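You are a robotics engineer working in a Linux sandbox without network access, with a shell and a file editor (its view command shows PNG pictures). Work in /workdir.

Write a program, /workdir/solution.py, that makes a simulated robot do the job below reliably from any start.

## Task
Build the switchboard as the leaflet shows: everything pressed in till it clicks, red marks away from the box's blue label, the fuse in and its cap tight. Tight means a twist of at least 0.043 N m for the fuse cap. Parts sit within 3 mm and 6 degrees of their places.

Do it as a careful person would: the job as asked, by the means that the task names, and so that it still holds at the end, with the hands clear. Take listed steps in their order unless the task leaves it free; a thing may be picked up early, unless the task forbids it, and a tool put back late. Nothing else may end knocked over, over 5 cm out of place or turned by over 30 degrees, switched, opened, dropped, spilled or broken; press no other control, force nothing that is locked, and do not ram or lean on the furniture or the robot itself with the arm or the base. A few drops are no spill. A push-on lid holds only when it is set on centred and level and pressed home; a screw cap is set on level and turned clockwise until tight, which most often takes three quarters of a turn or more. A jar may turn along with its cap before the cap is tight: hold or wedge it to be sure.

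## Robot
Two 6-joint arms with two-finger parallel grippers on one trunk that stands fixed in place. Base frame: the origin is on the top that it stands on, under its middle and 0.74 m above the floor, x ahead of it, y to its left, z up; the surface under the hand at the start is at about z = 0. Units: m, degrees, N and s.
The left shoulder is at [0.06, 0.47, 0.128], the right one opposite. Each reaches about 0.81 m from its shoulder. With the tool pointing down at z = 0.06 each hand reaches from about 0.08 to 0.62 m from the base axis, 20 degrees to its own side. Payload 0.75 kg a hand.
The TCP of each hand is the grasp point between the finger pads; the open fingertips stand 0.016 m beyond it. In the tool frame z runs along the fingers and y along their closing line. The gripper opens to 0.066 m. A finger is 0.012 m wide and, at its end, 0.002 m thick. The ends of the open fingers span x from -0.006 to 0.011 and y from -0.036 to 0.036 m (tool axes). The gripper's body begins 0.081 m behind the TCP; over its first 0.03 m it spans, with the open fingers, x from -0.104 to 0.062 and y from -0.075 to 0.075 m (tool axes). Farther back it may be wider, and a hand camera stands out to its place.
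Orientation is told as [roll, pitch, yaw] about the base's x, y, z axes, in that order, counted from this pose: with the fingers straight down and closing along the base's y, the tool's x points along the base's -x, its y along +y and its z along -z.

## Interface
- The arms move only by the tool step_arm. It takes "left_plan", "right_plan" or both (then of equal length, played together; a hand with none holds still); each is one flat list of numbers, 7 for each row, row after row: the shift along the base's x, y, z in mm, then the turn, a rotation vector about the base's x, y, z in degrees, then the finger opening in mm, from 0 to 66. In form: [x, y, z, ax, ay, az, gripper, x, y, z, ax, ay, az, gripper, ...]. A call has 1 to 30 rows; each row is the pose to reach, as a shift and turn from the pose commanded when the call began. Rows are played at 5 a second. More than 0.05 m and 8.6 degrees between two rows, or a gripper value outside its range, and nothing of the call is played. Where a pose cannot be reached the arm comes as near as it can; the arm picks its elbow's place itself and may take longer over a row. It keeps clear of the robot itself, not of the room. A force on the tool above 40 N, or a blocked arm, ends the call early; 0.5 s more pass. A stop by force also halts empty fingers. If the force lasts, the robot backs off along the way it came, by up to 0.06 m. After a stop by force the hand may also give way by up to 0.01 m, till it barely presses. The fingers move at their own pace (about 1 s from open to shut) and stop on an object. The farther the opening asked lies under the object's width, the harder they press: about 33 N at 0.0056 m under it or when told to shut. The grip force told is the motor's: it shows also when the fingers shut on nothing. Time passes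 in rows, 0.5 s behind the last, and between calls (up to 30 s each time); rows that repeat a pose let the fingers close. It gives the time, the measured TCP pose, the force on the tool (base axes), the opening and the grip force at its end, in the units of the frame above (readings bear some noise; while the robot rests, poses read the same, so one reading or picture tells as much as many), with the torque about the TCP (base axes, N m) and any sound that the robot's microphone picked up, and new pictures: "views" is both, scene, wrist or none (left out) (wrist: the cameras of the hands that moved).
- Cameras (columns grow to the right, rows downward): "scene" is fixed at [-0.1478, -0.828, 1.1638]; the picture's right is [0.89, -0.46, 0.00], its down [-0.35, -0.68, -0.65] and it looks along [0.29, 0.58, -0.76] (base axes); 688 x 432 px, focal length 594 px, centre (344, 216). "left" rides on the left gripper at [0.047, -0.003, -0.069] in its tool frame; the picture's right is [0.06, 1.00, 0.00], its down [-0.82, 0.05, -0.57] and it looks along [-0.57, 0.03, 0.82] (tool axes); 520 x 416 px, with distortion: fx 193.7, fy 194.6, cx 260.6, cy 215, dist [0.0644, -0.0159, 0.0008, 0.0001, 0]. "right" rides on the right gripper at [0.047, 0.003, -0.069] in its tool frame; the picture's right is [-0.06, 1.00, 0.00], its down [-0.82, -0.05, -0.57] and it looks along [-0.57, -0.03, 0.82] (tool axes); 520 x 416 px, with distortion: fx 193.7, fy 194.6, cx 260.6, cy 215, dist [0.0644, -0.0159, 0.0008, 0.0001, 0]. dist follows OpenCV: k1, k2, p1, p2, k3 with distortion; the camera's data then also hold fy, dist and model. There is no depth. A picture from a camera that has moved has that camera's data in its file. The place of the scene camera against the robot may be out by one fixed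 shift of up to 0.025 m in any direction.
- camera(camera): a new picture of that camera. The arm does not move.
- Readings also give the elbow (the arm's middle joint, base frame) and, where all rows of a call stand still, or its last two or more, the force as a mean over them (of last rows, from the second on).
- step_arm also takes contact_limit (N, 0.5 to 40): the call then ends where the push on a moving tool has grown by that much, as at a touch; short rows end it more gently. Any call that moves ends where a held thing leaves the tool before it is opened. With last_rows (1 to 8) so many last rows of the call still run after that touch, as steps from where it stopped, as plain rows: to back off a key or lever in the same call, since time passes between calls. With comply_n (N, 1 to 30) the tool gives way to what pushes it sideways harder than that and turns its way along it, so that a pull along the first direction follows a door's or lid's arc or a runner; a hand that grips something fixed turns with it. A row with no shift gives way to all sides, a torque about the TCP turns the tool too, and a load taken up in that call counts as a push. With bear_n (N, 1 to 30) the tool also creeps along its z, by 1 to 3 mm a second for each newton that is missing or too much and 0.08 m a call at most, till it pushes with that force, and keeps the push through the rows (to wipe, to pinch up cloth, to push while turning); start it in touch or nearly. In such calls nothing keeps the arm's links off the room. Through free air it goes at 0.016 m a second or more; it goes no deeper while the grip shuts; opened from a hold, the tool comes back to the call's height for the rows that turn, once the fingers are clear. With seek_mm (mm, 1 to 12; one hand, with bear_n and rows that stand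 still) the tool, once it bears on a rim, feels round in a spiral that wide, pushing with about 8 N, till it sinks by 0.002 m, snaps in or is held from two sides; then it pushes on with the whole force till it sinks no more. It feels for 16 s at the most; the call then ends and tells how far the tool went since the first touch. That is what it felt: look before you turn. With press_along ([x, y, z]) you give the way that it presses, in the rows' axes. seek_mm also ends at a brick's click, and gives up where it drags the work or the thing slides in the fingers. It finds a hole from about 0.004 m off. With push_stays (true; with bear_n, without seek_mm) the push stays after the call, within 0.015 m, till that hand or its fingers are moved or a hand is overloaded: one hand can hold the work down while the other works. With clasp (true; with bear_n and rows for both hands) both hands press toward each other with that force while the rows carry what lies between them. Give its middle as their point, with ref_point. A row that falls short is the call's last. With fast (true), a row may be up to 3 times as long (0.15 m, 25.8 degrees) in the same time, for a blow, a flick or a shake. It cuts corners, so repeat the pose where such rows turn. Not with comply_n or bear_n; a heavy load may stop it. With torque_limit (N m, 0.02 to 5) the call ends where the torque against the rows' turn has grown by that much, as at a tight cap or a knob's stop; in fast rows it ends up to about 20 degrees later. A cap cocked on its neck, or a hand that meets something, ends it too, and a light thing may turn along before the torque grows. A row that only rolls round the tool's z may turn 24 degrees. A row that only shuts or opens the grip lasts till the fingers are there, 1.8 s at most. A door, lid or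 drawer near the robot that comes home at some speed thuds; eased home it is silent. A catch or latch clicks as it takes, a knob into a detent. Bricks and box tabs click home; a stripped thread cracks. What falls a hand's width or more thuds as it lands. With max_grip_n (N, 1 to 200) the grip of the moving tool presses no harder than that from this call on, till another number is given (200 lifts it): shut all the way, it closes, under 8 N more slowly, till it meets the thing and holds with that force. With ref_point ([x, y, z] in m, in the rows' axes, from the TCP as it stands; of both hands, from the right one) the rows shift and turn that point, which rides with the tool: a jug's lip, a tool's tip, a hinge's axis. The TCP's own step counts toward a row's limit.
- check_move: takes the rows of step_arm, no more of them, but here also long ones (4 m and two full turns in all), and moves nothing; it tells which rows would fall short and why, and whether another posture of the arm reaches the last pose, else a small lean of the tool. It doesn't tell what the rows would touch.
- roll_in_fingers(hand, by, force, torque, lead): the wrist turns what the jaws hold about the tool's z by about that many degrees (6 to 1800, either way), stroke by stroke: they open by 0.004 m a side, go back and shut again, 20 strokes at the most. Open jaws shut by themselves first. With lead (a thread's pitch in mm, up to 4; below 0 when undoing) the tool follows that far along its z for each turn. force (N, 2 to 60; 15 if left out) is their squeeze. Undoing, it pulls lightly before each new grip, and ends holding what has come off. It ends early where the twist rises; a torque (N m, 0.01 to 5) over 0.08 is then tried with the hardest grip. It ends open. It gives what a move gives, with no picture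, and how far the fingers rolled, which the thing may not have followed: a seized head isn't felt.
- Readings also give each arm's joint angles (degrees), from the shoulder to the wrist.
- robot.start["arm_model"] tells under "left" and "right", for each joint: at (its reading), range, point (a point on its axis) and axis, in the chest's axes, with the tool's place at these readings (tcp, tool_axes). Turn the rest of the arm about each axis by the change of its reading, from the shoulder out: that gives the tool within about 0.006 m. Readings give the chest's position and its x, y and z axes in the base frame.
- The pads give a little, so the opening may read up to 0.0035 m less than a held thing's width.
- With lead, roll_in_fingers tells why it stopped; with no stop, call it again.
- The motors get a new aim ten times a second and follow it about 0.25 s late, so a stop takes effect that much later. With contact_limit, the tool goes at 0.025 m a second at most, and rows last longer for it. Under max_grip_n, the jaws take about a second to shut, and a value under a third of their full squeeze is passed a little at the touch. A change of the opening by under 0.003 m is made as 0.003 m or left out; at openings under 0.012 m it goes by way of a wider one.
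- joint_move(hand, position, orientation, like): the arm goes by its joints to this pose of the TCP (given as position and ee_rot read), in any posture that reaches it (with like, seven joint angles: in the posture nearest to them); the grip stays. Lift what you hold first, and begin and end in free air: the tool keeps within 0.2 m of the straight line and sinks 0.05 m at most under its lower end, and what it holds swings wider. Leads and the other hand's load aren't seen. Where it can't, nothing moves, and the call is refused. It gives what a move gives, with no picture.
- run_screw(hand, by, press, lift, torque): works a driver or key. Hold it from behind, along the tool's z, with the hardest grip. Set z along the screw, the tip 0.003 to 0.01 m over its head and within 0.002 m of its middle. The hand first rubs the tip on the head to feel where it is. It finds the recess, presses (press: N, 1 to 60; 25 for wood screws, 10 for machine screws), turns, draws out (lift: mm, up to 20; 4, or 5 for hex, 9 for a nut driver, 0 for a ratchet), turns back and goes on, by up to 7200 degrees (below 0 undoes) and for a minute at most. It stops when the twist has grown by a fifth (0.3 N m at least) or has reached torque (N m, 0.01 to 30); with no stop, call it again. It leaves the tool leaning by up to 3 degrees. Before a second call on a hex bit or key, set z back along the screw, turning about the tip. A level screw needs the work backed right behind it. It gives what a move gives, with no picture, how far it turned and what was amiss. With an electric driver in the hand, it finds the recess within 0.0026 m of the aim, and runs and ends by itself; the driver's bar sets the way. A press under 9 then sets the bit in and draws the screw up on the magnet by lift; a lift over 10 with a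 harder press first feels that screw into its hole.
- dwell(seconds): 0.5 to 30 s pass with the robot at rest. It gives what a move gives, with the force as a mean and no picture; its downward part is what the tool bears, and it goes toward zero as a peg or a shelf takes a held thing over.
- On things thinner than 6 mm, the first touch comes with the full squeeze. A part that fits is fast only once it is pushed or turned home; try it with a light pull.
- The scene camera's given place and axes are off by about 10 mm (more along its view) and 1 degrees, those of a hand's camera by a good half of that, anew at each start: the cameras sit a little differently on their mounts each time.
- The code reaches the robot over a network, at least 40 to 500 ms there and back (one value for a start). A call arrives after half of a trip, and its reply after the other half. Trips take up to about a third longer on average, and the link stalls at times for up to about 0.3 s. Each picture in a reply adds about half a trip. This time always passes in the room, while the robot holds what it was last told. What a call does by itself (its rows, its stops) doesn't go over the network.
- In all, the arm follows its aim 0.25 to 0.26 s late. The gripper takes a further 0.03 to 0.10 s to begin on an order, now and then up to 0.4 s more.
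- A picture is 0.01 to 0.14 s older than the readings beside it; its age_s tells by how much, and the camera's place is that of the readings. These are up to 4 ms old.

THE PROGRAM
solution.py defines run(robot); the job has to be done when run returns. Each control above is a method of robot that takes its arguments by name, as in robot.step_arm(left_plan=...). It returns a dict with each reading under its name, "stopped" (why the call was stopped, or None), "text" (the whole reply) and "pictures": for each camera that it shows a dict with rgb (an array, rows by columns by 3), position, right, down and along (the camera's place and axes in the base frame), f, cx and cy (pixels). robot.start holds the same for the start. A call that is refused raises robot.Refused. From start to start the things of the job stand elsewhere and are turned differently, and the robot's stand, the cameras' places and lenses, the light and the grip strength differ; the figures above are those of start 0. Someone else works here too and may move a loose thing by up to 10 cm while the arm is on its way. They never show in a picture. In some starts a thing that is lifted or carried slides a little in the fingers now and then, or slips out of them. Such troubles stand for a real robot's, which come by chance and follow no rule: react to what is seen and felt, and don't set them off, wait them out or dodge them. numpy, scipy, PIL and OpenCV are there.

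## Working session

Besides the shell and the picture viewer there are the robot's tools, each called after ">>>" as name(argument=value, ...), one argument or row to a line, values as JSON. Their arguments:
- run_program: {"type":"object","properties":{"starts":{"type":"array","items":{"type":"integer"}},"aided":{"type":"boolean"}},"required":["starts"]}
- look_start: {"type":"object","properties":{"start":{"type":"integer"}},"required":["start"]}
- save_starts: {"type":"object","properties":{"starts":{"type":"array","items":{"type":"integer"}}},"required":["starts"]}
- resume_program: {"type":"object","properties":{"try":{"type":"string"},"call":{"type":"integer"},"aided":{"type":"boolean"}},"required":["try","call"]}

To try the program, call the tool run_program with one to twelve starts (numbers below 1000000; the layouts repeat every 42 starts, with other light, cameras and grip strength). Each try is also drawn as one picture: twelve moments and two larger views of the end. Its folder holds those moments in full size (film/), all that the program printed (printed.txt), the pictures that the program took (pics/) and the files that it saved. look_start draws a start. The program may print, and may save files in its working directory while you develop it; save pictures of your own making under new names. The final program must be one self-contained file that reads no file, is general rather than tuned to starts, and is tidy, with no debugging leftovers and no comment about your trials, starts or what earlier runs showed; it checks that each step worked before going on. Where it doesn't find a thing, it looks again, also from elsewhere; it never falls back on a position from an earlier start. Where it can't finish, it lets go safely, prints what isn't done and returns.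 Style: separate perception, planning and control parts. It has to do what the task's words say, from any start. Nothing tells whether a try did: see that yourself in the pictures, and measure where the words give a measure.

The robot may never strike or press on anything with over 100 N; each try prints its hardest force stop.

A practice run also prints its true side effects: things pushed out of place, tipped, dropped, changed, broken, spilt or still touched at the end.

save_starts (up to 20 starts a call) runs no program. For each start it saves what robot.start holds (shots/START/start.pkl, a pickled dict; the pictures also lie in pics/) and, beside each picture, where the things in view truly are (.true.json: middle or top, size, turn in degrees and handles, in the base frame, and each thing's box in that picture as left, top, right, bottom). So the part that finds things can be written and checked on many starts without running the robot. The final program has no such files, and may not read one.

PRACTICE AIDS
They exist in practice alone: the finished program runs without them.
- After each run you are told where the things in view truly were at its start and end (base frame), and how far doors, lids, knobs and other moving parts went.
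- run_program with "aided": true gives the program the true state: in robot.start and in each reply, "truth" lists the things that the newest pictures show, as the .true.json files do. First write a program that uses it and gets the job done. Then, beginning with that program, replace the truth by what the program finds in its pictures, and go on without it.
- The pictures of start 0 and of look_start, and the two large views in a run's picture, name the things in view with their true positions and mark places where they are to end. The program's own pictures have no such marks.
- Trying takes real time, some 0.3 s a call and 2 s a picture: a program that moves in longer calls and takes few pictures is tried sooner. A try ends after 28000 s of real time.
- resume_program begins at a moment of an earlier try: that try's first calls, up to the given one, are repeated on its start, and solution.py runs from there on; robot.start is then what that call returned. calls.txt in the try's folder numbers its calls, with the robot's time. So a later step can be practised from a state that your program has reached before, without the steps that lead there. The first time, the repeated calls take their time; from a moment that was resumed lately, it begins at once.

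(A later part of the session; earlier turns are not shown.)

```bash
cd /workdir; cat src/55_skills* src/60_job*
```

```text
PARKED = {hand: radial_pose(hand, 0, 230, 290) for hand in HANDS}
IN_HAND = spread((0.9, 0.4, 0.9), (0.7, 1.2, 0.7))
HOPS = np.array([0 * Z, 1.2 * Y, -1.2 * Y, 1.6 * X, -1.6 * X, 0 * Z])
TIGHT = 2 * 0.043  # N m
CAP_OPENING = 30.0
BOX_CREEP = spread((2, 2, 0), (0, 0, 1))


class Worker:
    """Looks, takes and sets down, with the map kept up to date."""

    def __init__(self, robot):
        self.robot, self.world = robot, World()
        self.planner = Planner(self.world)
        self.arms = {hand: Arm(robot, hand) for hand in HANDS}
        self.busy, self.load, self.width, self.jolted, self.failed_grips = None, None, 0.0, False, []
        self.troubles = Trouble, robot.Refused, np.linalg.LinAlgError

    def where(self, hand):
        return self.world.hand_pose(hand, self.arms[hand].joints)

    def check_load(self, hand):
        """Notices where the carried part has left the fingers."""
        if self.load is not None and self.arms[hand].opening < max(self.width - 8, 0.25 * self.width):
            thing, self.load = self.load, None
            self.world.lose(thing, self.where(hand)[:3, 3])
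            raise Trouble(f'the {thing.kind} slipped out of the fingers')

    def follow(self, hand, path, free):
        done = self.arms[hand].follow(path, free)
        self.check_load(hand)
        return done

    def glide(self, hand, pose, step=12.0, free=False):
        """Moves the hand straight to a pose."""
        here = self.where(hand)
        gap = untwist(inverse(here) @ pose)
        count = int(max(norm(gap[:3]) / step, norm(gap[3:]) / (4 * DEG))) + 1
        return self.follow(hand, self.world.joints_for(hand, blend(here, pose, np.arange(1, count + 1) / count)), free)

    def rise(self, hand, height=HOVER, way=Z):
        return self.glide(hand, raised(hand, shift(height * way) @ self.where(hand), 0, 602), free=height > 20)

    def lower(self, hand, pose, limit=6.0, step=3.0):
        """Lets the hand down to a pose in small steps. Tells how far above it something bore it up, or 0."""
        arm, height = self.arms[hand], self.where(hand)[2, 3] - pose[2, 3]
        way = np.sign(self.world.joints_for(hand, pose) - self.world.joints_for(hand, shift(Z) @ pose)) * (0, 1, 1, 0, 1, 0)
        for left in np.linspace(height, 0, int(abs(height) / step) + 2)[1:]:
            arm.press(self.world.joints_for(hand, shift(left * Z) @ pose), way)
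            self.check_load(hand)
            height = self.where(hand)[2, 3] - pose[2, 3]
            if height < 0.3:
                break
            if arm.force[2] > limit:
                note('   borne', height, arm.force)  #D
                arm.press(self.world.joints_for(hand, shift(height * Z) @ pose), way)
                self.jolted = True
                return height
        return 0

    def bear(self, hand, pose, forces, floor=-np.inf):
        """Bears down with these forces in turn, over the place of a pose and no lower than a floor above it.

        Tells whether something clicked.
        """
        arm, clicks = self.arms[hand], self.arms[hand].clicks
        way = np.sign(self.world.joints_for(hand, pose) - self.world.joints_for(hand, shift(Z) @ pose)) * (0, 1, 1, 0, 1, 0)
        push = np.zeros(3)
        if not forces or self.where(hand)[2, 3] - pose[2, 3] < floor:
            return False
        for force in forces:
            height = self.where(hand)[2, 3] - pose[2, 3]
            if height < floor:
                break
            push[2] = -force
            went = arm.press(self.world.joints_for(hand, shift(height * Z) @ pose), way, push)
            note('   bear', force, arm.force, (self.where(hand) - pose)[:3, 3])  #D
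            push[:2] += 0.4 * arm.force[:2]
            if arm.clicks > clicks or not went:
                break
        arm.press(self.world.joints_for(hand, shift((self.where(hand)[2, 3] - pose[2, 3]) * Z) @ pose), 0)
        return arm.clicks > clicks

    def change_to(self, hand):
        """Gets the other hand out of this one's way."""
        if self.busy not in (None, hand):
            self.travel(self.busy, PARKED[self.busy])
        self.busy = hand

    def travel(self, hand, pose):
        """Takes the hand round the obstacles to a pose."""
        self.change_to(hand)
        arm = self.arms[hand]
        width = arm.jaws - JAW_ROOM if self.load is None else self.width
        for _ in range(2):
            paths = self.planner.routes(hand, arm.joints, pose, width, self.load)
            path = next((path for path in paths if self.clears_body(hand, path, arm.jaws)), paths[0])
            if self.follow(hand, path, free=True):
                return
        raise Trouble(f'the {hand} arm was stopped on its way')

    def clears_body(self, hand, path, opening):
        """Asks the robot about a path of joint angles that comes near its own body."""
        arm, path = self.arms[hand], np.array(path)
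        if not near_the_body(chain(hand, path)[0]):
            return True
        rows = np.reshape(arm.rows(arm.aim(path[::-len(path) // 30][::-1], 0)), (-1, 7))
        rows[:, 6] = opening
        text = self.robot.check_move(**{f'{hand}_plan': rows.ravel().tolist()})['text']
        note('   check', chain(hand, path[-1])[0][:3, 3], text[:150]) if 'short' in text else 0  #D
        return 'body' not in text

    def reachable(self, hand, pose, width):
        """Rules out grips that have failed, and poses that the robot's own body is in the way of."""
        for other, failed in self.failed_grips:
            if other == hand and norm(pose[:3, 3] - failed[:3, 3]) < 15 and norm(untwist(inverse(failed) @ pose)[3:]) < 12 * DEG:
                return False
        if not near_the_body(pose):
            return True
        over = raised(hand, pose, 200, 580)
        descent = within_range(self.world.joints_for(hand, blend(over, shift(-3 * Z) @ pose, np.linspace(0, 1, 6))))
        return self.clears_body(hand, [*joint_steps(self.arms[hand].joints, descent[0]), *descent], min(width + JAW_ROOM, OPEN))

    def look(self, hand, reach=280, lost=None):
        """Takes a picture and brings the map up to date with it.

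        The fuse is so small that its grip tells its pose better than a picture, till it has met something.
        """
        view = self.arms[hand].view()
        self.world.prepare(view)
        self.check_load(hand)
        if self.load is not None and (self.load.kind != 'fuse' or self.jolted):
            self.world.track(view, self.load)
        self.world.sweep(view, reach, lost)
        self.planner.relief.carve(view, self.world.camera(view))
        return view

    def look_at_box(self, hand):
        """Takes a picture in which the box, or most of what is in it, has to be where it is thought to be."""
        view = self.look(hand)
        if self.world.box.seen_in is not view and not self.world.measure_contents(view):
            self.rise(hand)
            self.find_box()
            raise Trouble('the box had moved')
        return view

    def survey(self):
        for hand, arm in self.arms.items():
            views = []
            for opening in (22, 44, OPEN):
                arm.set_jaws(opening)
                views.append(arm.view())
            self.world.mounts[hand], quality = find_mount(views)
            note(hand, 'mount', untwist(inverse(CAMERA_MOUNT[hand]) @ self.world.mounts[hand]) / [1, 1, 1, DEG, DEG, DEG], quality)  #D
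            self.travel(hand, PARKED[hand])
        views = []
        for hand in HANDS[::-1]:
            for pose in survey_poses(hand):
                self.travel(hand, pose)
                views.append(self.arms[hand].view())
        if not learn_world(self.world, views):
            raise Trouble('the box was not found')
        for view in views:
            self.world.sweep(view)
        for view in views:
            self.planner.relief.carve(view, self.world.camera(view))
        self.planner.relief.update(self.world)

    def take(self, thing, carry):
        """Grips a part as planned and lifts it. Tells False, with the hand still clear, if the plan is out of date."""
        world, hand, arm = self.world, carry.hand, self.arms[carry.hand]
        planned, kind = world.pose_of(thing), thing.kind
        way = way_out(thing, planned @ carry.grip)
        if hand != self.busy:
            self.change_to(hand)
            if not self.reachable(hand, planned @ carry.grip, carry.width):
                return False
        arm.jaws = min(carry.width + JAW_ROOM, OPEN)
        self.travel(hand, shift(HOVER * way) @ planned @ carry.grip)
        for height in (16, 0):
            view = self.look(hand)
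            if thing.parent is not None:
                world.measure(view, thing)
            change = untwist(inverse(planned) @ world.pose_of(thing))
            note('  take', thing.kind, height, thing.seen_in is view, change / [1, 1, 1, DEG, DEG, DEG])  #D
            if thing not in world.things or thing.kind != kind or norm(change[:3]) > 10 or norm(change[3:]) > 12 * DEG:
                if not height:
                    self.rise(hand, HOVER - 16, way)
                return False
            if height and view not in (thing.seen_in, thing.parent and thing.parent.seen_in):
                self.failed_grips.append((hand, planned @ carry.grip))
                if not thing.best_fit:
                    world.lose(thing, planned[:3, 3])
                thing.best_fit = 0
                raise Trouble(f'the {kind} is not clearly seen')
            pose = world.pose_of(thing) @ carry.grip
            if not self.glide(hand, shift(height * way) @ pose):
                self.failed_grips.append((hand, pose))
                raise Trouble(f'the hand could not get down to the {kind}')
        for tolerance in (1.2, 1.2, 1.6, 2, 2):
            if np.abs(self.where(hand)[:3, 3] - pose[:3, 3]).max() > tolerance and norm(arm.force) < 10:
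                self.glide(hand, pose)
        miss = (inverse(self.where(hand)) @ pose)[:3, 3]
        arm.set_jaws(0)
        note('  grip', miss, 'opening', arm.opening, carry.width)  #D
        opening = arm.opening
        if not max(-5, -carry.width / 2) < opening - carry.width < 3.5:
            arm.set_jaws(carry.width + JAW_ROOM)
            self.rise(hand, HOVER, way)
            self.failed_grips.append((hand, pose))
            if kind == 'fuse' and thing.parent is not None and opening < 1 and thing.seen_in is not view:
                world.lose(thing, pose[:3, 3])
                world.empty_blocks()
            world.loosen(thing, spread((5, 5, 0), (0, 0, 10)))
            self.look(hand)
            raise Trouble(f'the grip on the {kind} is wrong')
        world.put(thing, shift(miss * (1, 0, 1)) @ inverse(carry.grip), IN_HAND, hand)
        if kind == 'knob':
            world.loosen(thing, turned(spread(0, (0, 0, 6)), inverse(thing.pose)))
        self.load, self.width, self.jolted = thing, carry.width, False
        if kind == 'fuse':
            world.empty_blocks()
        self.rise(hand)
        self.look(hand)
        note('  held', untwist(thing.pose @ carry.grip) / [1, 1, 1, DEG, DEG, DEG])  #D
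        return True

    def release(self, room=JAW_ROOM):
        thing, hand = self.load, self.load.parent
        pose = self.where(hand) @ thing.pose
        self.load = None
        self.arms[hand].set_jaws(self.width + room)
        self.world.put(thing, pose, spread(2, 3))
        return pose

    def set_down(self, carry):
        """Stands the carried part on the table."""
        thing, hand = self.load, carry.hand
        self.travel(hand, shift(HOVER * Z) @ carry.target @ inverse(thing.pose))
        spin = thing.pose
        self.look(hand)
        if norm(untwist(inverse(spin) @ thing.pose)[3:]) > 8 * DEG:
            return
        lowest = off_the_table((carry.target @ inverse(thing.pose))[None], self.width)[0]
        self.glide(hand, shift(6 * Z) @ lowest)
        self.glide(hand, lowest, 3)
        pose = self.release()
        note('  set down', untwist(inverse(carry.target) @ pose) / [1, 1, 1, DEG, DEG, DEG])  #D
        self.world.put(thing, shift((pose - carry.target)[:3, 3] * (1, 1, 0)) @ carry.target, spread((2.5, 2.5, 0.25), (0.4, 0.4, 4)))
        self.rise(hand, HOVER, way_out(thing, lowest))
        self.look(hand)

    def lay_down(self):
        """Gets rid of a load that is held so awkwardly that it can't be stood anywhere."""
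        thing, hand = self.load, self.load.parent
        pose = self.planner.laying_pose(thing, self.width)
        self.travel(hand, shift(HOVER * Z) @ pose)
        self.glide(hand, shift(8 * Z) @ pose)
        self.lower(hand, pose)
        self.world.lose(thing, self.release(2 * JAW_ROOM)[:3, 3])
        self.rise(hand, 2 * HOVER)

    def hand_for(self, host, pose):
        """Where the hand must be for its load to be at a pose in another thing's frame."""
        pose = self.world.pose_of(host) @ pose @ inverse(self.load.pose)
        if self.planner.strain(self.load.parent, pose).max() > 1.3:
            raise Trouble(f'the place of the {self.load.kind} is out of reach in this grip')
        return pose

    def bring(self, thing, host=None, goals=np.zeros((0, 4, 4)), costs=()):
        """Carries a part, with regrips on the table as needed, till it hangs over one of these poses in the
        host's frame, and tells which. Without goals it is stood upright on the table."""
        world, kind = self.world, thing.kind
        for _ in range(14):
            if thing not in world.things or (thing.kind != kind and host):
                raise Trouble(f'the {kind} is not where or what it seemed')
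            self.planner.relief.update(world)
            carry = self.planner.next_carry(thing, world.pose_of(host) @ goals if host else goals, costs,
                                            self.reachable, self.width, host if host is not world.box else None)
            if carry is None:
                if self.load is not None and not host:
                    self.lay_down()
                elif self.load is None:
                    world.lose(thing if thing.parent in (None, world.box) else thing.parent, world.pose_of(thing)[:3, 3])
                raise Trouble(f'no way was found to move the {kind}')
            if self.load is None:
                self.take(thing, carry)
            elif carry.final:
                goal, grip = inverse(world.pose_of(host)) @ carry.target, thing.pose
                self.travel(carry.hand, shift(HOVER * Z) @ self.hand_for(host, goal))
                self.look(carry.hand)
                if norm(untwist(inverse(grip) @ thing.pose)[3:]) < 8 * DEG:
                    return goal
            else:
                self.set_down(carry)
                if host is None and self.load is None and world.pose_of(thing)[2, 2] > 0.99:
                    return None
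        raise Trouble(f'the {kind} could not be brought to its place')

    def misfit(self, host, pose):
        """How the load is off a pose in the host's frame."""
< truncated lines 302-466 >
...orld.camera(view)[:3, 3] - place) < 330][-7:]
            pose = self.world.guess_fallen(near, kind, place, self.planner.relief.over_table) if len(tried) > 1 else None
            if pose is None:
                return False
            place, count, distances = apply(pose, SHAPES[kind].middle), 4, (130, 170)
        self.world.add_fallen(kind, pose, near[::-1])
        return found()

    def search(self, kind, found):
        """Looks where something was lost, on the box, at what is unexplained, and all over the table, till found() holds."""
        world, search_round = self.world, functools.partial(self.search_round, kind, found, views=[])
        note('  SEARCH', kind, world.last_loss, np.round([p for p in world.open_riddles() if self.planner.in_the_open(p)][:8]).tolist())  #D
        if world.last_loss is not None and search_round(world.last_loss, distances=(160, 190) if kind == 'fuse' else (240, 290)):
            return True
        for _ in range(2):
            last_seen = world.box.seen_in
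            if search_round(apply(world.box.pose, PLATE_TOP * Z)):
                return True
            if world.box.seen_in is not last_seen:
                break
            self.find_box()
        for azimuth, count in ((8, 1), (-8, 3)):
            for place in [place for place in world.open_riddles() if self.planner.in_the_open(place)][:8]:
                if search_round(place, count=count, distances=(150, 200, 260)):
                    return True
            for thing in world.standing():
                if thing.parent is None and thing.best_fit < 0.85:
                    world.remove(thing)
            for hand in HANDS:
                self.arms[hand].jaws = OPEN
                for pose in survey_poses(hand, azimuth):
                    self.travel(hand, pose)
                    self.look(hand, 400, kind)
                    if found():
                        return True
        return False

    def recover(self):
        """Gets the hand clear after a trouble, and stands its load on the table."""
        if self.busy and self.where(self.busy)[2, 3] < 90:
            self.rise(self.busy, 110 - self.where(self.busy)[2, 3])
        if self.load is not None:
            self.bring(self.load)

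    def withdraw(self):
        """Leaves the hands empty and clear of everything, as far as that can be done."""
        for move in (self.recover, self.recover, lambda: self.busy and self.travel(self.busy, PARKED[self.busy])):
            with contextlib.suppress(*self.troubles):
                move()
# ======================================================================================================
# The job
# ======================================================================================================

HALF_TURNS, ANY_TURN = (planar(0, 0, np.arange(0, 360, step) * DEG) for step in (180, 30))
PRESS_FORCES = (10, 15, 20, 24, 28, 32, 35, 35)
PRESS_SPOTS = {'switch': [(0, 0, 33.5)], 'fuse holder': [(0, 0, NECK_TOP)], 'pilot light': [(0, 0, 32)],
               'bell push': [(0, 0, 33.3)], 'regulator': [(0, -9, FACE_HEIGHT)], 'socket': [(0, 0, FACE_HEIGHT)],
               'frame': [(x, 0, 8) for x in (0, 30, -30)], 'knob': [(0, 0, KNOB_HEIGHT)]}
KIT = [kind for kind, _ in SLOTS] + ['frame', 'frame', 'knob', 'fuse', 'fuse cap']


class Job:
    """The leaflet's steps, each tried again where it goes wrong."""

    def __init__(self, robot):
        self.worker = Worker(robot)
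        self.world, self.planner = self.worker.world, self.worker.planner
        self.fitted, self.twists, self.earlier_clicks = {}, [], 0

    def candidates(self, kind):
        """The loose parts that lie on the box and may be of this kind, or else that seem to be, or else that may be."""
        parts = [thing for thing in self.world.things if kind in thing.kinds and thing not in self.fitted.values()
                 and (thing.kind == kind or thing.kind_margin < SURE)]
        in_the_way = [part for part in parts if part.fallen and apply(part.pose, part.shape.middle)[2] > 30]
        return in_the_way or [part for part in parts if part.kind == kind and part.kind_margin > SURE / 3] or parts

    def all_known(self, kind):
        """Whether the map holds as many parts with this kind's outline as the kit has."""
        kinds = LOOKALIKES[kind][0]
        return sum(thing.kind in kinds for thing in self.world.things) >= sum(other in kinds for other in KIT)

    def choose(self, kind):
        """A loose part that is surely of this kind."""
        worker = self.worker
        if not self.all_known(kind):
            worker.search(kind, lambda: self.all_known(kind))
        if not self.candidates(kind):
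            for thing in self.world.things:
                if kind in thing.kinds and thing.parent is None:
                    thing.forget_votes()
        for _ in range(20):
            if not self.candidates(kind) and not worker.search(kind, lambda: self.candidates(kind)):
                break
            part = min(self.candidates(kind), key=lambda part: (
                part.parent is None, -part.certainty, -(part.parent or part).best_fit))
            if part.certainty < SURE and part.parent is None:
                worker.inspect(part, SURE)
            if part.kind == kind and part.certainty > SURE / 2 and part in self.world.things:
                return part
            if part in self.world.things and (part.certainty < SURE / 2 or part.fallen):
                worker.bring(part)
        raise Missing(f'no {kind} was found')

    def settle(self, part, pose, doubt):
        """Finds how high a part sits in the box, which is thought to be at a pose. Tells whether it was seen."""
        worker, world = self.worker, self.world
        world.put(part, pose, spread((0.3, 0.3, doubt), 0.5), world.box)
        return world.measure(worker.look_at_box(worker.busy), part)

    def leave(self, name, *guesses):
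        """Lets go of the load in the box, and makes sure that it is there."""
        self.fitted[name] = self.worker.load
        self.worker.release(8)
        self.world.put(self.fitted[name], guesses[0][0], spread(1, 1), self.world.box)
        self.worker.rise(self.worker.busy, 25)
        self.verify(name, *guesses)

    def verify(self, name, *guesses):
        """Makes sure that a part is in the box, at one of these (pose, doubt) pairs."""
        part, tried = self.fitted[name], []
        while not any(self.settle(part, *guess) for guess in guesses):
            middle = apply(self.world.pose_of(part), part.shape.high * Z)
            if len(tried) > 1 or not self.worker.look_at(middle, tried, without=[part]):
                self.forget(name)

    def forget(self, name):
        part = self.fitted.pop(name)
        self.world.lose(part, self.world.pose_of(part)[:3, 3])
        raise Trouble(f'the {part.kind} is not where it was left')

    def fit_module(self, number):
        kind, seat = SLOTS[number]
        worker, world = self.worker, self.world
        if number not in self.fitted:
            part = self.choose(kind)
            spins = HALF_TURNS[:part.shape.turns]
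            goals = np.array([shift(height * Z) @ seat @ spin for height in (5, 9, 13) for spin in spins])
            goal = worker.bring(part, world.box, goals, np.repeat([0, 0.7, 2], len(spins)))
            stop = goal[2, 3] - seat[2, 3]
            height = worker.insert(world.box, goal, BODY_HEIGHT - stop, (10, 12, 14, 17, 20, 20))
            note('  let go at', height + stop)  #D
            self.leave(number, (shift(height * Z) @ goal, 4), (shift((1 - stop) * Z) @ goal, 1.5))
            note('  rest', mm(inverse(seat) @ part.pose))  #D
            if not world.face_is_right(part):
                del self.fitted[number]
                part.forget_votes()
                worker.bring(part)
                raise Trouble(f'what was taken for the {kind} has another face')
        self.press_home(number, seat @ planar(0, 0, np.pi * (self.fitted[number].pose[0, 0] < 0)))

    def clicked(self):
        return self.worker.clicks() > self.earlier_clicks

    def press_home(self, name, seat):
        """Presses a part till it clicks. Unless it does so, it counts as loose."""
        part = self.fitted[name]
        for spot in (3 * PRESS_SPOTS[part.kind])[:3]:
            if not self.clicked():
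                self.worker.push_home(part, spot, part.pose[2, 3] - seat[2, 3] + 1, PRESS_FORCES)
                seen = self.settle(part, seat, 1.5) or self.settle(part, shift(5 * Z) @ seat, 4)
                note('  pushed', part.kind, seen, self.clicked(), mm(inverse(seat) @ part.pose))  #D
        if not self.clicked():
            del self.fitted[name]
            raise Misfit(part, 'click')
        note('  SEATED', name, part.kind, self.clicked(), mm(inverse(seat) @ part.pose))  #D
        self.world.put(part, seat, spread(0.2, 0.3), self.world.box)

    def press_on(self, name, kind, host, seats, entry):
        """Sets a frame or the knob on and presses it home, in the grip or else with the fingertips."""
        worker, world = self.worker, self.world
        in_box = inverse(world.box.pose) @ world.pose_of(host)
        if name not in self.fitted:
            goal = worker.bring(self.choose(kind), host, seats, np.zeros(len(seats)))
            worker.insert(host, goal, entry, (8, 10), 1.3)
            if not self.clicked():
                worker.bear(worker.busy, worker.hand_for(host, goal), PRESS_FORCES)
            self.leave(name, (in_box @ goal, 1.5))
        self.press_home(name, max(in_box @ seats, key=lambda seat: seat[:3, 0] @ self.fitted[name].pose[:3, 0]))

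    def fit_frame(self, number):
        """A frame looks alike from both sides. One that has fallen and doesn't fit is taken to be upside down."""
        try:
            self.press_on(f'frame {number}', 'frame', self.world.box, FRAME_SEATS[number] @ HALF_TURNS, 9)
        except Misfit as misfit:
            frame = misfit.part
            if frame.ever_fallen:
                self.world.put(frame, frame.pose @ FRAME_OVER, IN_HAND, frame.parent)
            raise

    def fit_knob(self):
        self.press_on('knob', 'knob', self.fitted[REGULATOR], FACE_SEAT[None], SHAFT_TOP - FACE_HEIGHT)

    def fit_fuse(self):
        worker, world, holder = self.worker, self.world, self.fitted[HOLDER]
        if 'fuse' in self.fitted:
            return self.verify('fuse', (holder.pose @ FUSE_SEAT, 1))
        part = self.choose('fuse')
        ends = np.array([np.eye(4), rigid(turn(np.pi * Y), 32 * Z)])
        goals = (shift(2 * Z) @ FUSE_SEAT @ ANY_TURN[:, None] @ ends).reshape(-1, 4, 4)
        goal = worker.bring(part, holder, goals, np.zeros(len(goals)))
        if goal[2, 2] < 0:
            goal = goal @ ends[1]
            world.put(part, part.pose @ ends[1], IN_HAND, part.parent)
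        worker.insert(holder, goal, NECK_TOP - goal[2, 3], lead_in=1.8)
        self.leave('fuse', (holder.pose @ FUSE_SEAT, 1))
        note('  SEATED fuse', mm(inverse(holder.pose @ FUSE_SEAT) @ part.pose))  #D

    def plan_stroke(self, grips, hands):
        """The hand for a stroke of the cap, its first pose in the holder's frame, and the number of steps."""
        holder = self.fitted[HOLDER]
        inside = [self.fitted[name] for name in (HOLDER, 'fuse', 'cap') if name in self.fitted]
        hand, poses = self.planner.stroke(self.world.pose_of(holder) @ CAP_ON_NECK, grips, hands, inside)
        note('  stroke', hand, len(poses) * 8, poses[0][:3, 2])  #D
        return hand, CAP_ON_NECK @ poses[0], len(poses) - 1

    def seat_cap(self):
        """Sets the cap on its neck and keeps hold of it. Tells by how many steps it can be turned in that grip."""
        worker, holder, cap = self.worker, self.fitted[HOLDER], self.choose('fuse cap')
        worker.bring(cap, holder, CAP_ON_NECK @ ANY_TURN, np.zeros(len(ANY_TURN)))
        hand, grip, steps = self.plan_stroke([inverse(cap.pose)], [cap.parent])
        goal = shift(-Z) @ grip @ cap.pose
        worker.travel(hand, shift(HOVER * Z) @ worker.hand_for(holder, goal))
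        worker.look(hand)
        worker.insert(holder, goal, 13, lead_in=1.8)
        self.fitted['cap'], self.twists, worker.load = cap, [], None
        self.world.put(cap, holder.pose @ CAP_ON_NECK, spread(0.5, 1), self.world.box)
        return steps

    def regrip_cap(self):
        hand, grip, steps = self.plan_stroke(TURNING_GRIPS, HANDS)
        if not self.worker.grip_cap(self.fitted[HOLDER], grip, hand):
            self.worker.leave_cap()
            self.forget('cap')
        return steps

    def fit_cap(self):
        worker, holder, tight = self.worker, self.fitted[HOLDER], False
        while not tight:
            if len(self.twists) * TURNING_STEP > 6 * 2 * np.pi:
                raise Trouble('the cap does not get tight')
            steps = self.regrip_cap() if 'cap' in self.fitted else self.seat_cap()
            try:
                tight = worker.turn_cap(self.world.pose_of(holder)[:3, 3], steps, self.twists)
            finally:
                worker.leave_cap()
        cap, seat = self.fitted['cap'], holder.pose @ FACE_SEAT
        self.verify('cap', (seat, 1.5))
        note('  SEATED cap', len(self.twists) * 8, mm(inverse(seat) @ cap.pose))  #D
        if cap.pose[2, 3] - seat[2, 3] > 1.2:
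            raise Trouble('the cap is tight but stands proud')

    def persist(self, step):
        """Tries a step till it works. Gives None then, or else the last trouble."""
        self.earlier_clicks, tries, last = self.worker.clicks(), 9, None
        while tries > 0:
            try:
                if last:
                    self.worker.recover()
                step()
                return None
            except self.worker.troubles as trouble:
                note('TROUBLE', trouble)  #D
                last, tries = trouble, tries - (4 if isinstance(trouble, Missing) else 1)
        return last

    def steps(self):
        """The leaflet's steps, each with its name."""
        yield 'finding the parts', self.worker.survey
        for number, (kind, _) in enumerate(SLOTS):
            yield f'module {number + 1} ({kind})', functools.partial(self.fit_module, number)
        for number in range(len(FRAME_SEATS)):
            yield f'cover frame {number + 1}', functools.partial(self.fit_frame, number)
        yield from (('knob', self.fit_knob), ('fuse', self.fit_fuse), ('fuse cap', self.fit_cap))

    def work(self, steps):
        """Takes the steps in their order, as far as they work, and leaves the hands clear."""
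        for done, (_, step) in enumerate(steps):
            trouble = self.persist(step)
            if trouble:
                print(f'Stopped: {trouble}. Not done:', ', '.join(name for name, _ in steps[done:]))
                break
            checkpoint(str(len(steps) - done - 1), self)  #D
        self.worker.withdraw()


def run(robot):
    job = Job(robot)
    job.work(list(job.steps()))
```

```bash
cd /workdir; sed -n 298,470p src/55_skills*
```

```text
        raise Trouble(f'the {kind} could not be brought to its place')

    def misfit(self, host, pose):
        """How the load is off a pose in the host's frame."""
        return untwist(inverse(self.world.pose_of(host) @ pose) @ self.where(self.load.parent) @ self.load.pose)

    def align(self, host, pose):
        """Holds the load at a pose in the host's frame, going by the pictures."""
        hand = self.load.parent
        for _ in range(4):
            self.glide(hand, self.hand_for(host, pose))
            before = self.misfit(host, pose)
            view = self.look_at_box(hand)
            miss = self.misfit(host, pose)
            note('  align', miss / [1, 1, 1, DEG, DEG, DEG], (miss - before) / [1, 1, 1, DEG, DEG, DEG], self.load.seen_in is view)  #D
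            if norm(miss[:2]) < 2.5 and norm(miss[3:]) < 1.5 * DEG:
                return

    def hover(self, hand, pose, tolerance):
        """Brings the hand over a pose as exactly as its joints allow."""
        for slack in (1, 1, 1, 1.3, 1.7, 2, 2.5, 3, 3.5, 4):
            miss = untwist(inverse(self.where(hand)) @ pose)
            if (norm((self.where(hand) - pose)[:2, 3]) < slack * tolerance and norm(miss[:3]) < 2 + slack
                    and norm(miss[3:]) < 0.6 * DEG * slack):
                note('   HOVER', slack) if slack > 1.5 else 0  #D
                return
            self.glide(hand, pose)
        raise Trouble(f'the {hand} hand does not get to where it should')

    def insert(self, host, goal, entry, forces=(), lead_in=1.0):
        """Lets the load down into its place, whose mouth it meets so far above the goal, and tells how far above
        the goal it has come to rest. Where it is borne up at the mouth, it tries close by.

        Of the forces, the first two may be used at the mouth and the others farther in.
        """
        hand, clear = self.load.parent, entry + 1 + 3 * lead_in
        for hop in lead_in * HOPS:
            self.align(host, shift((clear + 1) * Z) @ goal)
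            pose = self.hand_for(host, shift(hop) @ goal)
            self.hover(hand, shift(clear * Z) @ pose, 0.6)
            borne = self.lower(hand, pose)
            if borne > 1:
                self.bear(hand, pose, forces[:2], 1)
            note('  insert', hop, self.misfit(host, goal) / [1, 1, 1, DEG, DEG, DEG])  #D
            self.world.loosen(self.world.box, BOX_CREEP / 4)
            if self.misfit(host, goal)[2] < entry - 3.5:
                self.bear(hand, self.hand_for(host, goal @ shift(self.misfit(host, goal)[:3] * (1, 1, 0))), forces[2:], 1)
                self.world.loosen(self.world.box, BOX_CREEP)
                if borne > 2.5:  # The load may then have given way in the fingers.
                    self.look(hand)
                miss = self.misfit(host, goal)
                note('  inserted', miss / [1, 1, 1, DEG, DEG, DEG])  #D
                if borne < 2.5 or norm(miss[:2]) < 2.5 and miss[2] < entry - (5.5 if norm(miss[3:]) < 6 * DEG else 17):
                    return miss[2]
            self.rise(hand, clear + 1 - self.misfit(host, goal)[2])
        raise Misfit(self.load, 'go into its place')

    def turn_cap(self, axis, steps, twists):
        """Turns the gripped cap clockwise about an upright axis by so many steps at most. Tells whether it is tight.

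        That shows in the twist on the wrist, as against those felt before, or else in that the box turns along.
        """
        world, hand, arm = self.world, self.busy, self.arms[self.busy]
        start, joints, box_before, dragged = self.where(hand), arm.joints, world.box.pose, 0
        blur = 0.25 * norm(start[:2, 2])
        for angle in TURNING_STEP * np.arange(1, steps + 1):
            spin = shift(axis) @ planar(0, 0, -angle, -CAP_PITCH * angle / (2 * np.pi)) @ shift(-axis)
            before, joints = joints, world.joints_for(hand, spin @ start)
            if not arm.press(joints, np.clip((joints - before) / DEG, -1, 1), -4 * Z):
                raise Trouble('the hand was stopped while it turned the cap')
            free_running = np.median([0.015] * 5 + twists)
            twists.append(arm.roll_torque)
            if twists[-1] - free_running < TIGHT / 2 - blur and not dragged:
                continue
            readings = [arm.roll_torque for _ in range(5) if arm.play([arm.command])]
            swing = np.r_[np.cross(Z, world.box.pose[:3, 3] - axis), Z] * 5 * DEG
            world.loosen(world.box, np.outer(swing, swing) + BOX_CREEP / 4)
            self.look(hand)
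            along = -heading((inverse(box_before) @ world.box.pose)[:, 0])
            box_before, dragged = world.box.pose, (dragged + 1) * (along > 0.4 * TURNING_STEP)
            note('   twist', len(twists) * 8, np.mean(readings) - free_running, free_running, blur, 'box', along / DEG)  #D
            if np.mean(readings) - free_running > TIGHT + blur or dragged > 1:
                return True
        return False

    def grip_cap(self, host, grip, hand):
        """Grips the cap that sits on its neck. The jaws shut about the neck's axis, which centres a loose cap."""
        world, arm = self.world, self.arms[hand]
        arm.jaws = CAP_OPENING
        self.travel(hand, shift(HOVER * Z) @ world.pose_of(host) @ grip)
        for height in (15, 0):
            self.look_at_box(hand)
            self.glide(hand, shift(height * Z) @ world.pose_of(host) @ grip)
        self.hover(hand, world.pose_of(host) @ grip, 0.6)
        arm.set_jaws(0)
        return 15 < arm.opening < 21

    def leave_cap(self):
        arm = self.arms[self.busy]
        arm.press(arm.joints, 0)
        arm.set_jaws(CAP_OPENING)
        self.rise(self.busy, 25)
        self.world.loosen(self.world.box, BOX_CREEP)

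    def push_home(self, thing, spot, travel, forces):
        """Presses with the fingertips on a spot of a part that has so far to go, till it clicks."""
        world, clicks = self.world, self.clicks()
        hand, pose, opening = self.planner.poke(thing, spot, sorted(HANDS, key=lambda hand: hand != self.busy))
        self.arms[hand].jaws = opening
        if hand != self.busy or norm((self.where(hand) - pose)[:, 2]) > 0.1 or norm((self.where(hand) - pose)[:, 0]) > 0.1:
            self.travel(hand, shift(HOVER * Z) @ pose)
            before = world.pose_of(thing)
            self.look_at_box(hand)
            pose = world.pose_of(thing) @ inverse(before) @ pose
        self.arms[hand].set_jaws(opening)
        self.glide(hand, shift(5 * Z) @ pose)
        self.hover(hand, shift(5 * Z) @ pose, 1)
        self.lower(hand, shift(-(travel + 3) * Z) @ pose, 4)
        if self.clicks() == clicks:
            self.bear(hand, pose, forces)
        self.rise(hand, 20)
        self.arms[hand].jaws = OPEN
        self.rise(hand, HOVER - 20)
        world.loosen(world.box, BOX_CREEP)

    def clicks(self):
        return sum(arm.clicks for arm in self.arms.values())

    def look_at(self, point, tried, facing=Z, distances=(150, 200, 260), without=(), lost=None):
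        """Looks at a point from a place unlike those tried before; gives the picture, or None."""
        hands = HANDS if self.load is None else [self.load.parent]
        choices = itertools.islice(self.planner.viewpoints(point, facing, distances, tried, hands, without), 8)
        choice = next((choice for choice in choices if self.reachable(*choice, OPEN)), None)
        if choice is None:
            return None
        if self.load is None:
            self.arms[choice[0]].jaws = OPEN
        self.travel(*choice)
        view = self.look(choice[0], 400, lost)
        tried.append(self.world.camera(view)[:3, 3])
        return view

    def inspect(self, thing, margin):
        """Looks at a part's face till its kind and the side of its mark are clear."""
        tried = []
        while thing in self.world.things and thing.certainty < margin and len(tried) < 3:
            pose = self.world.pose_of(thing)
            if not self.look_at(apply(pose, thing.shape.high * Z), tried, pose[:3, 2], without=[thing]):
                return
            note('  inspect', thing.kind, thing.kind_margin, thing.turn_margin)  #D

    def find_box(self):
        tried, box = [], self.world.box
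        for _ in range(4):
            view = self.look_at(apply(box.pose, 60 * Z), tried, distances=(260, 300))
            if view and self.world.refind_box(view):
                return
        raise Trouble('the box is lost')

    def search_round(self, kind, found, place, views, count=3, distances=(200, 240)):
        """Looks at a place from several sides, and closer at what may be a part that lies tilted there."""
        for _ in range(2):
            tried = []
            for _ in range(count):
                view = self.look_at(place, tried, distances=distances, lost=kind)
                views += [view] if view else []
                if found():
                    return True
            near = [view for view in views if norm(self.world.camera(view)[:3, 3] - place) < 330][-7:]
            pose = self.world.guess_fallen(near, kind, place, self.planner.relief.over_table) if len(tried) > 1 else None
            if pose is None:
                return False
            place, count, distances = apply(pose, SHAPES[kind].middle), 4, (130, 170)
```

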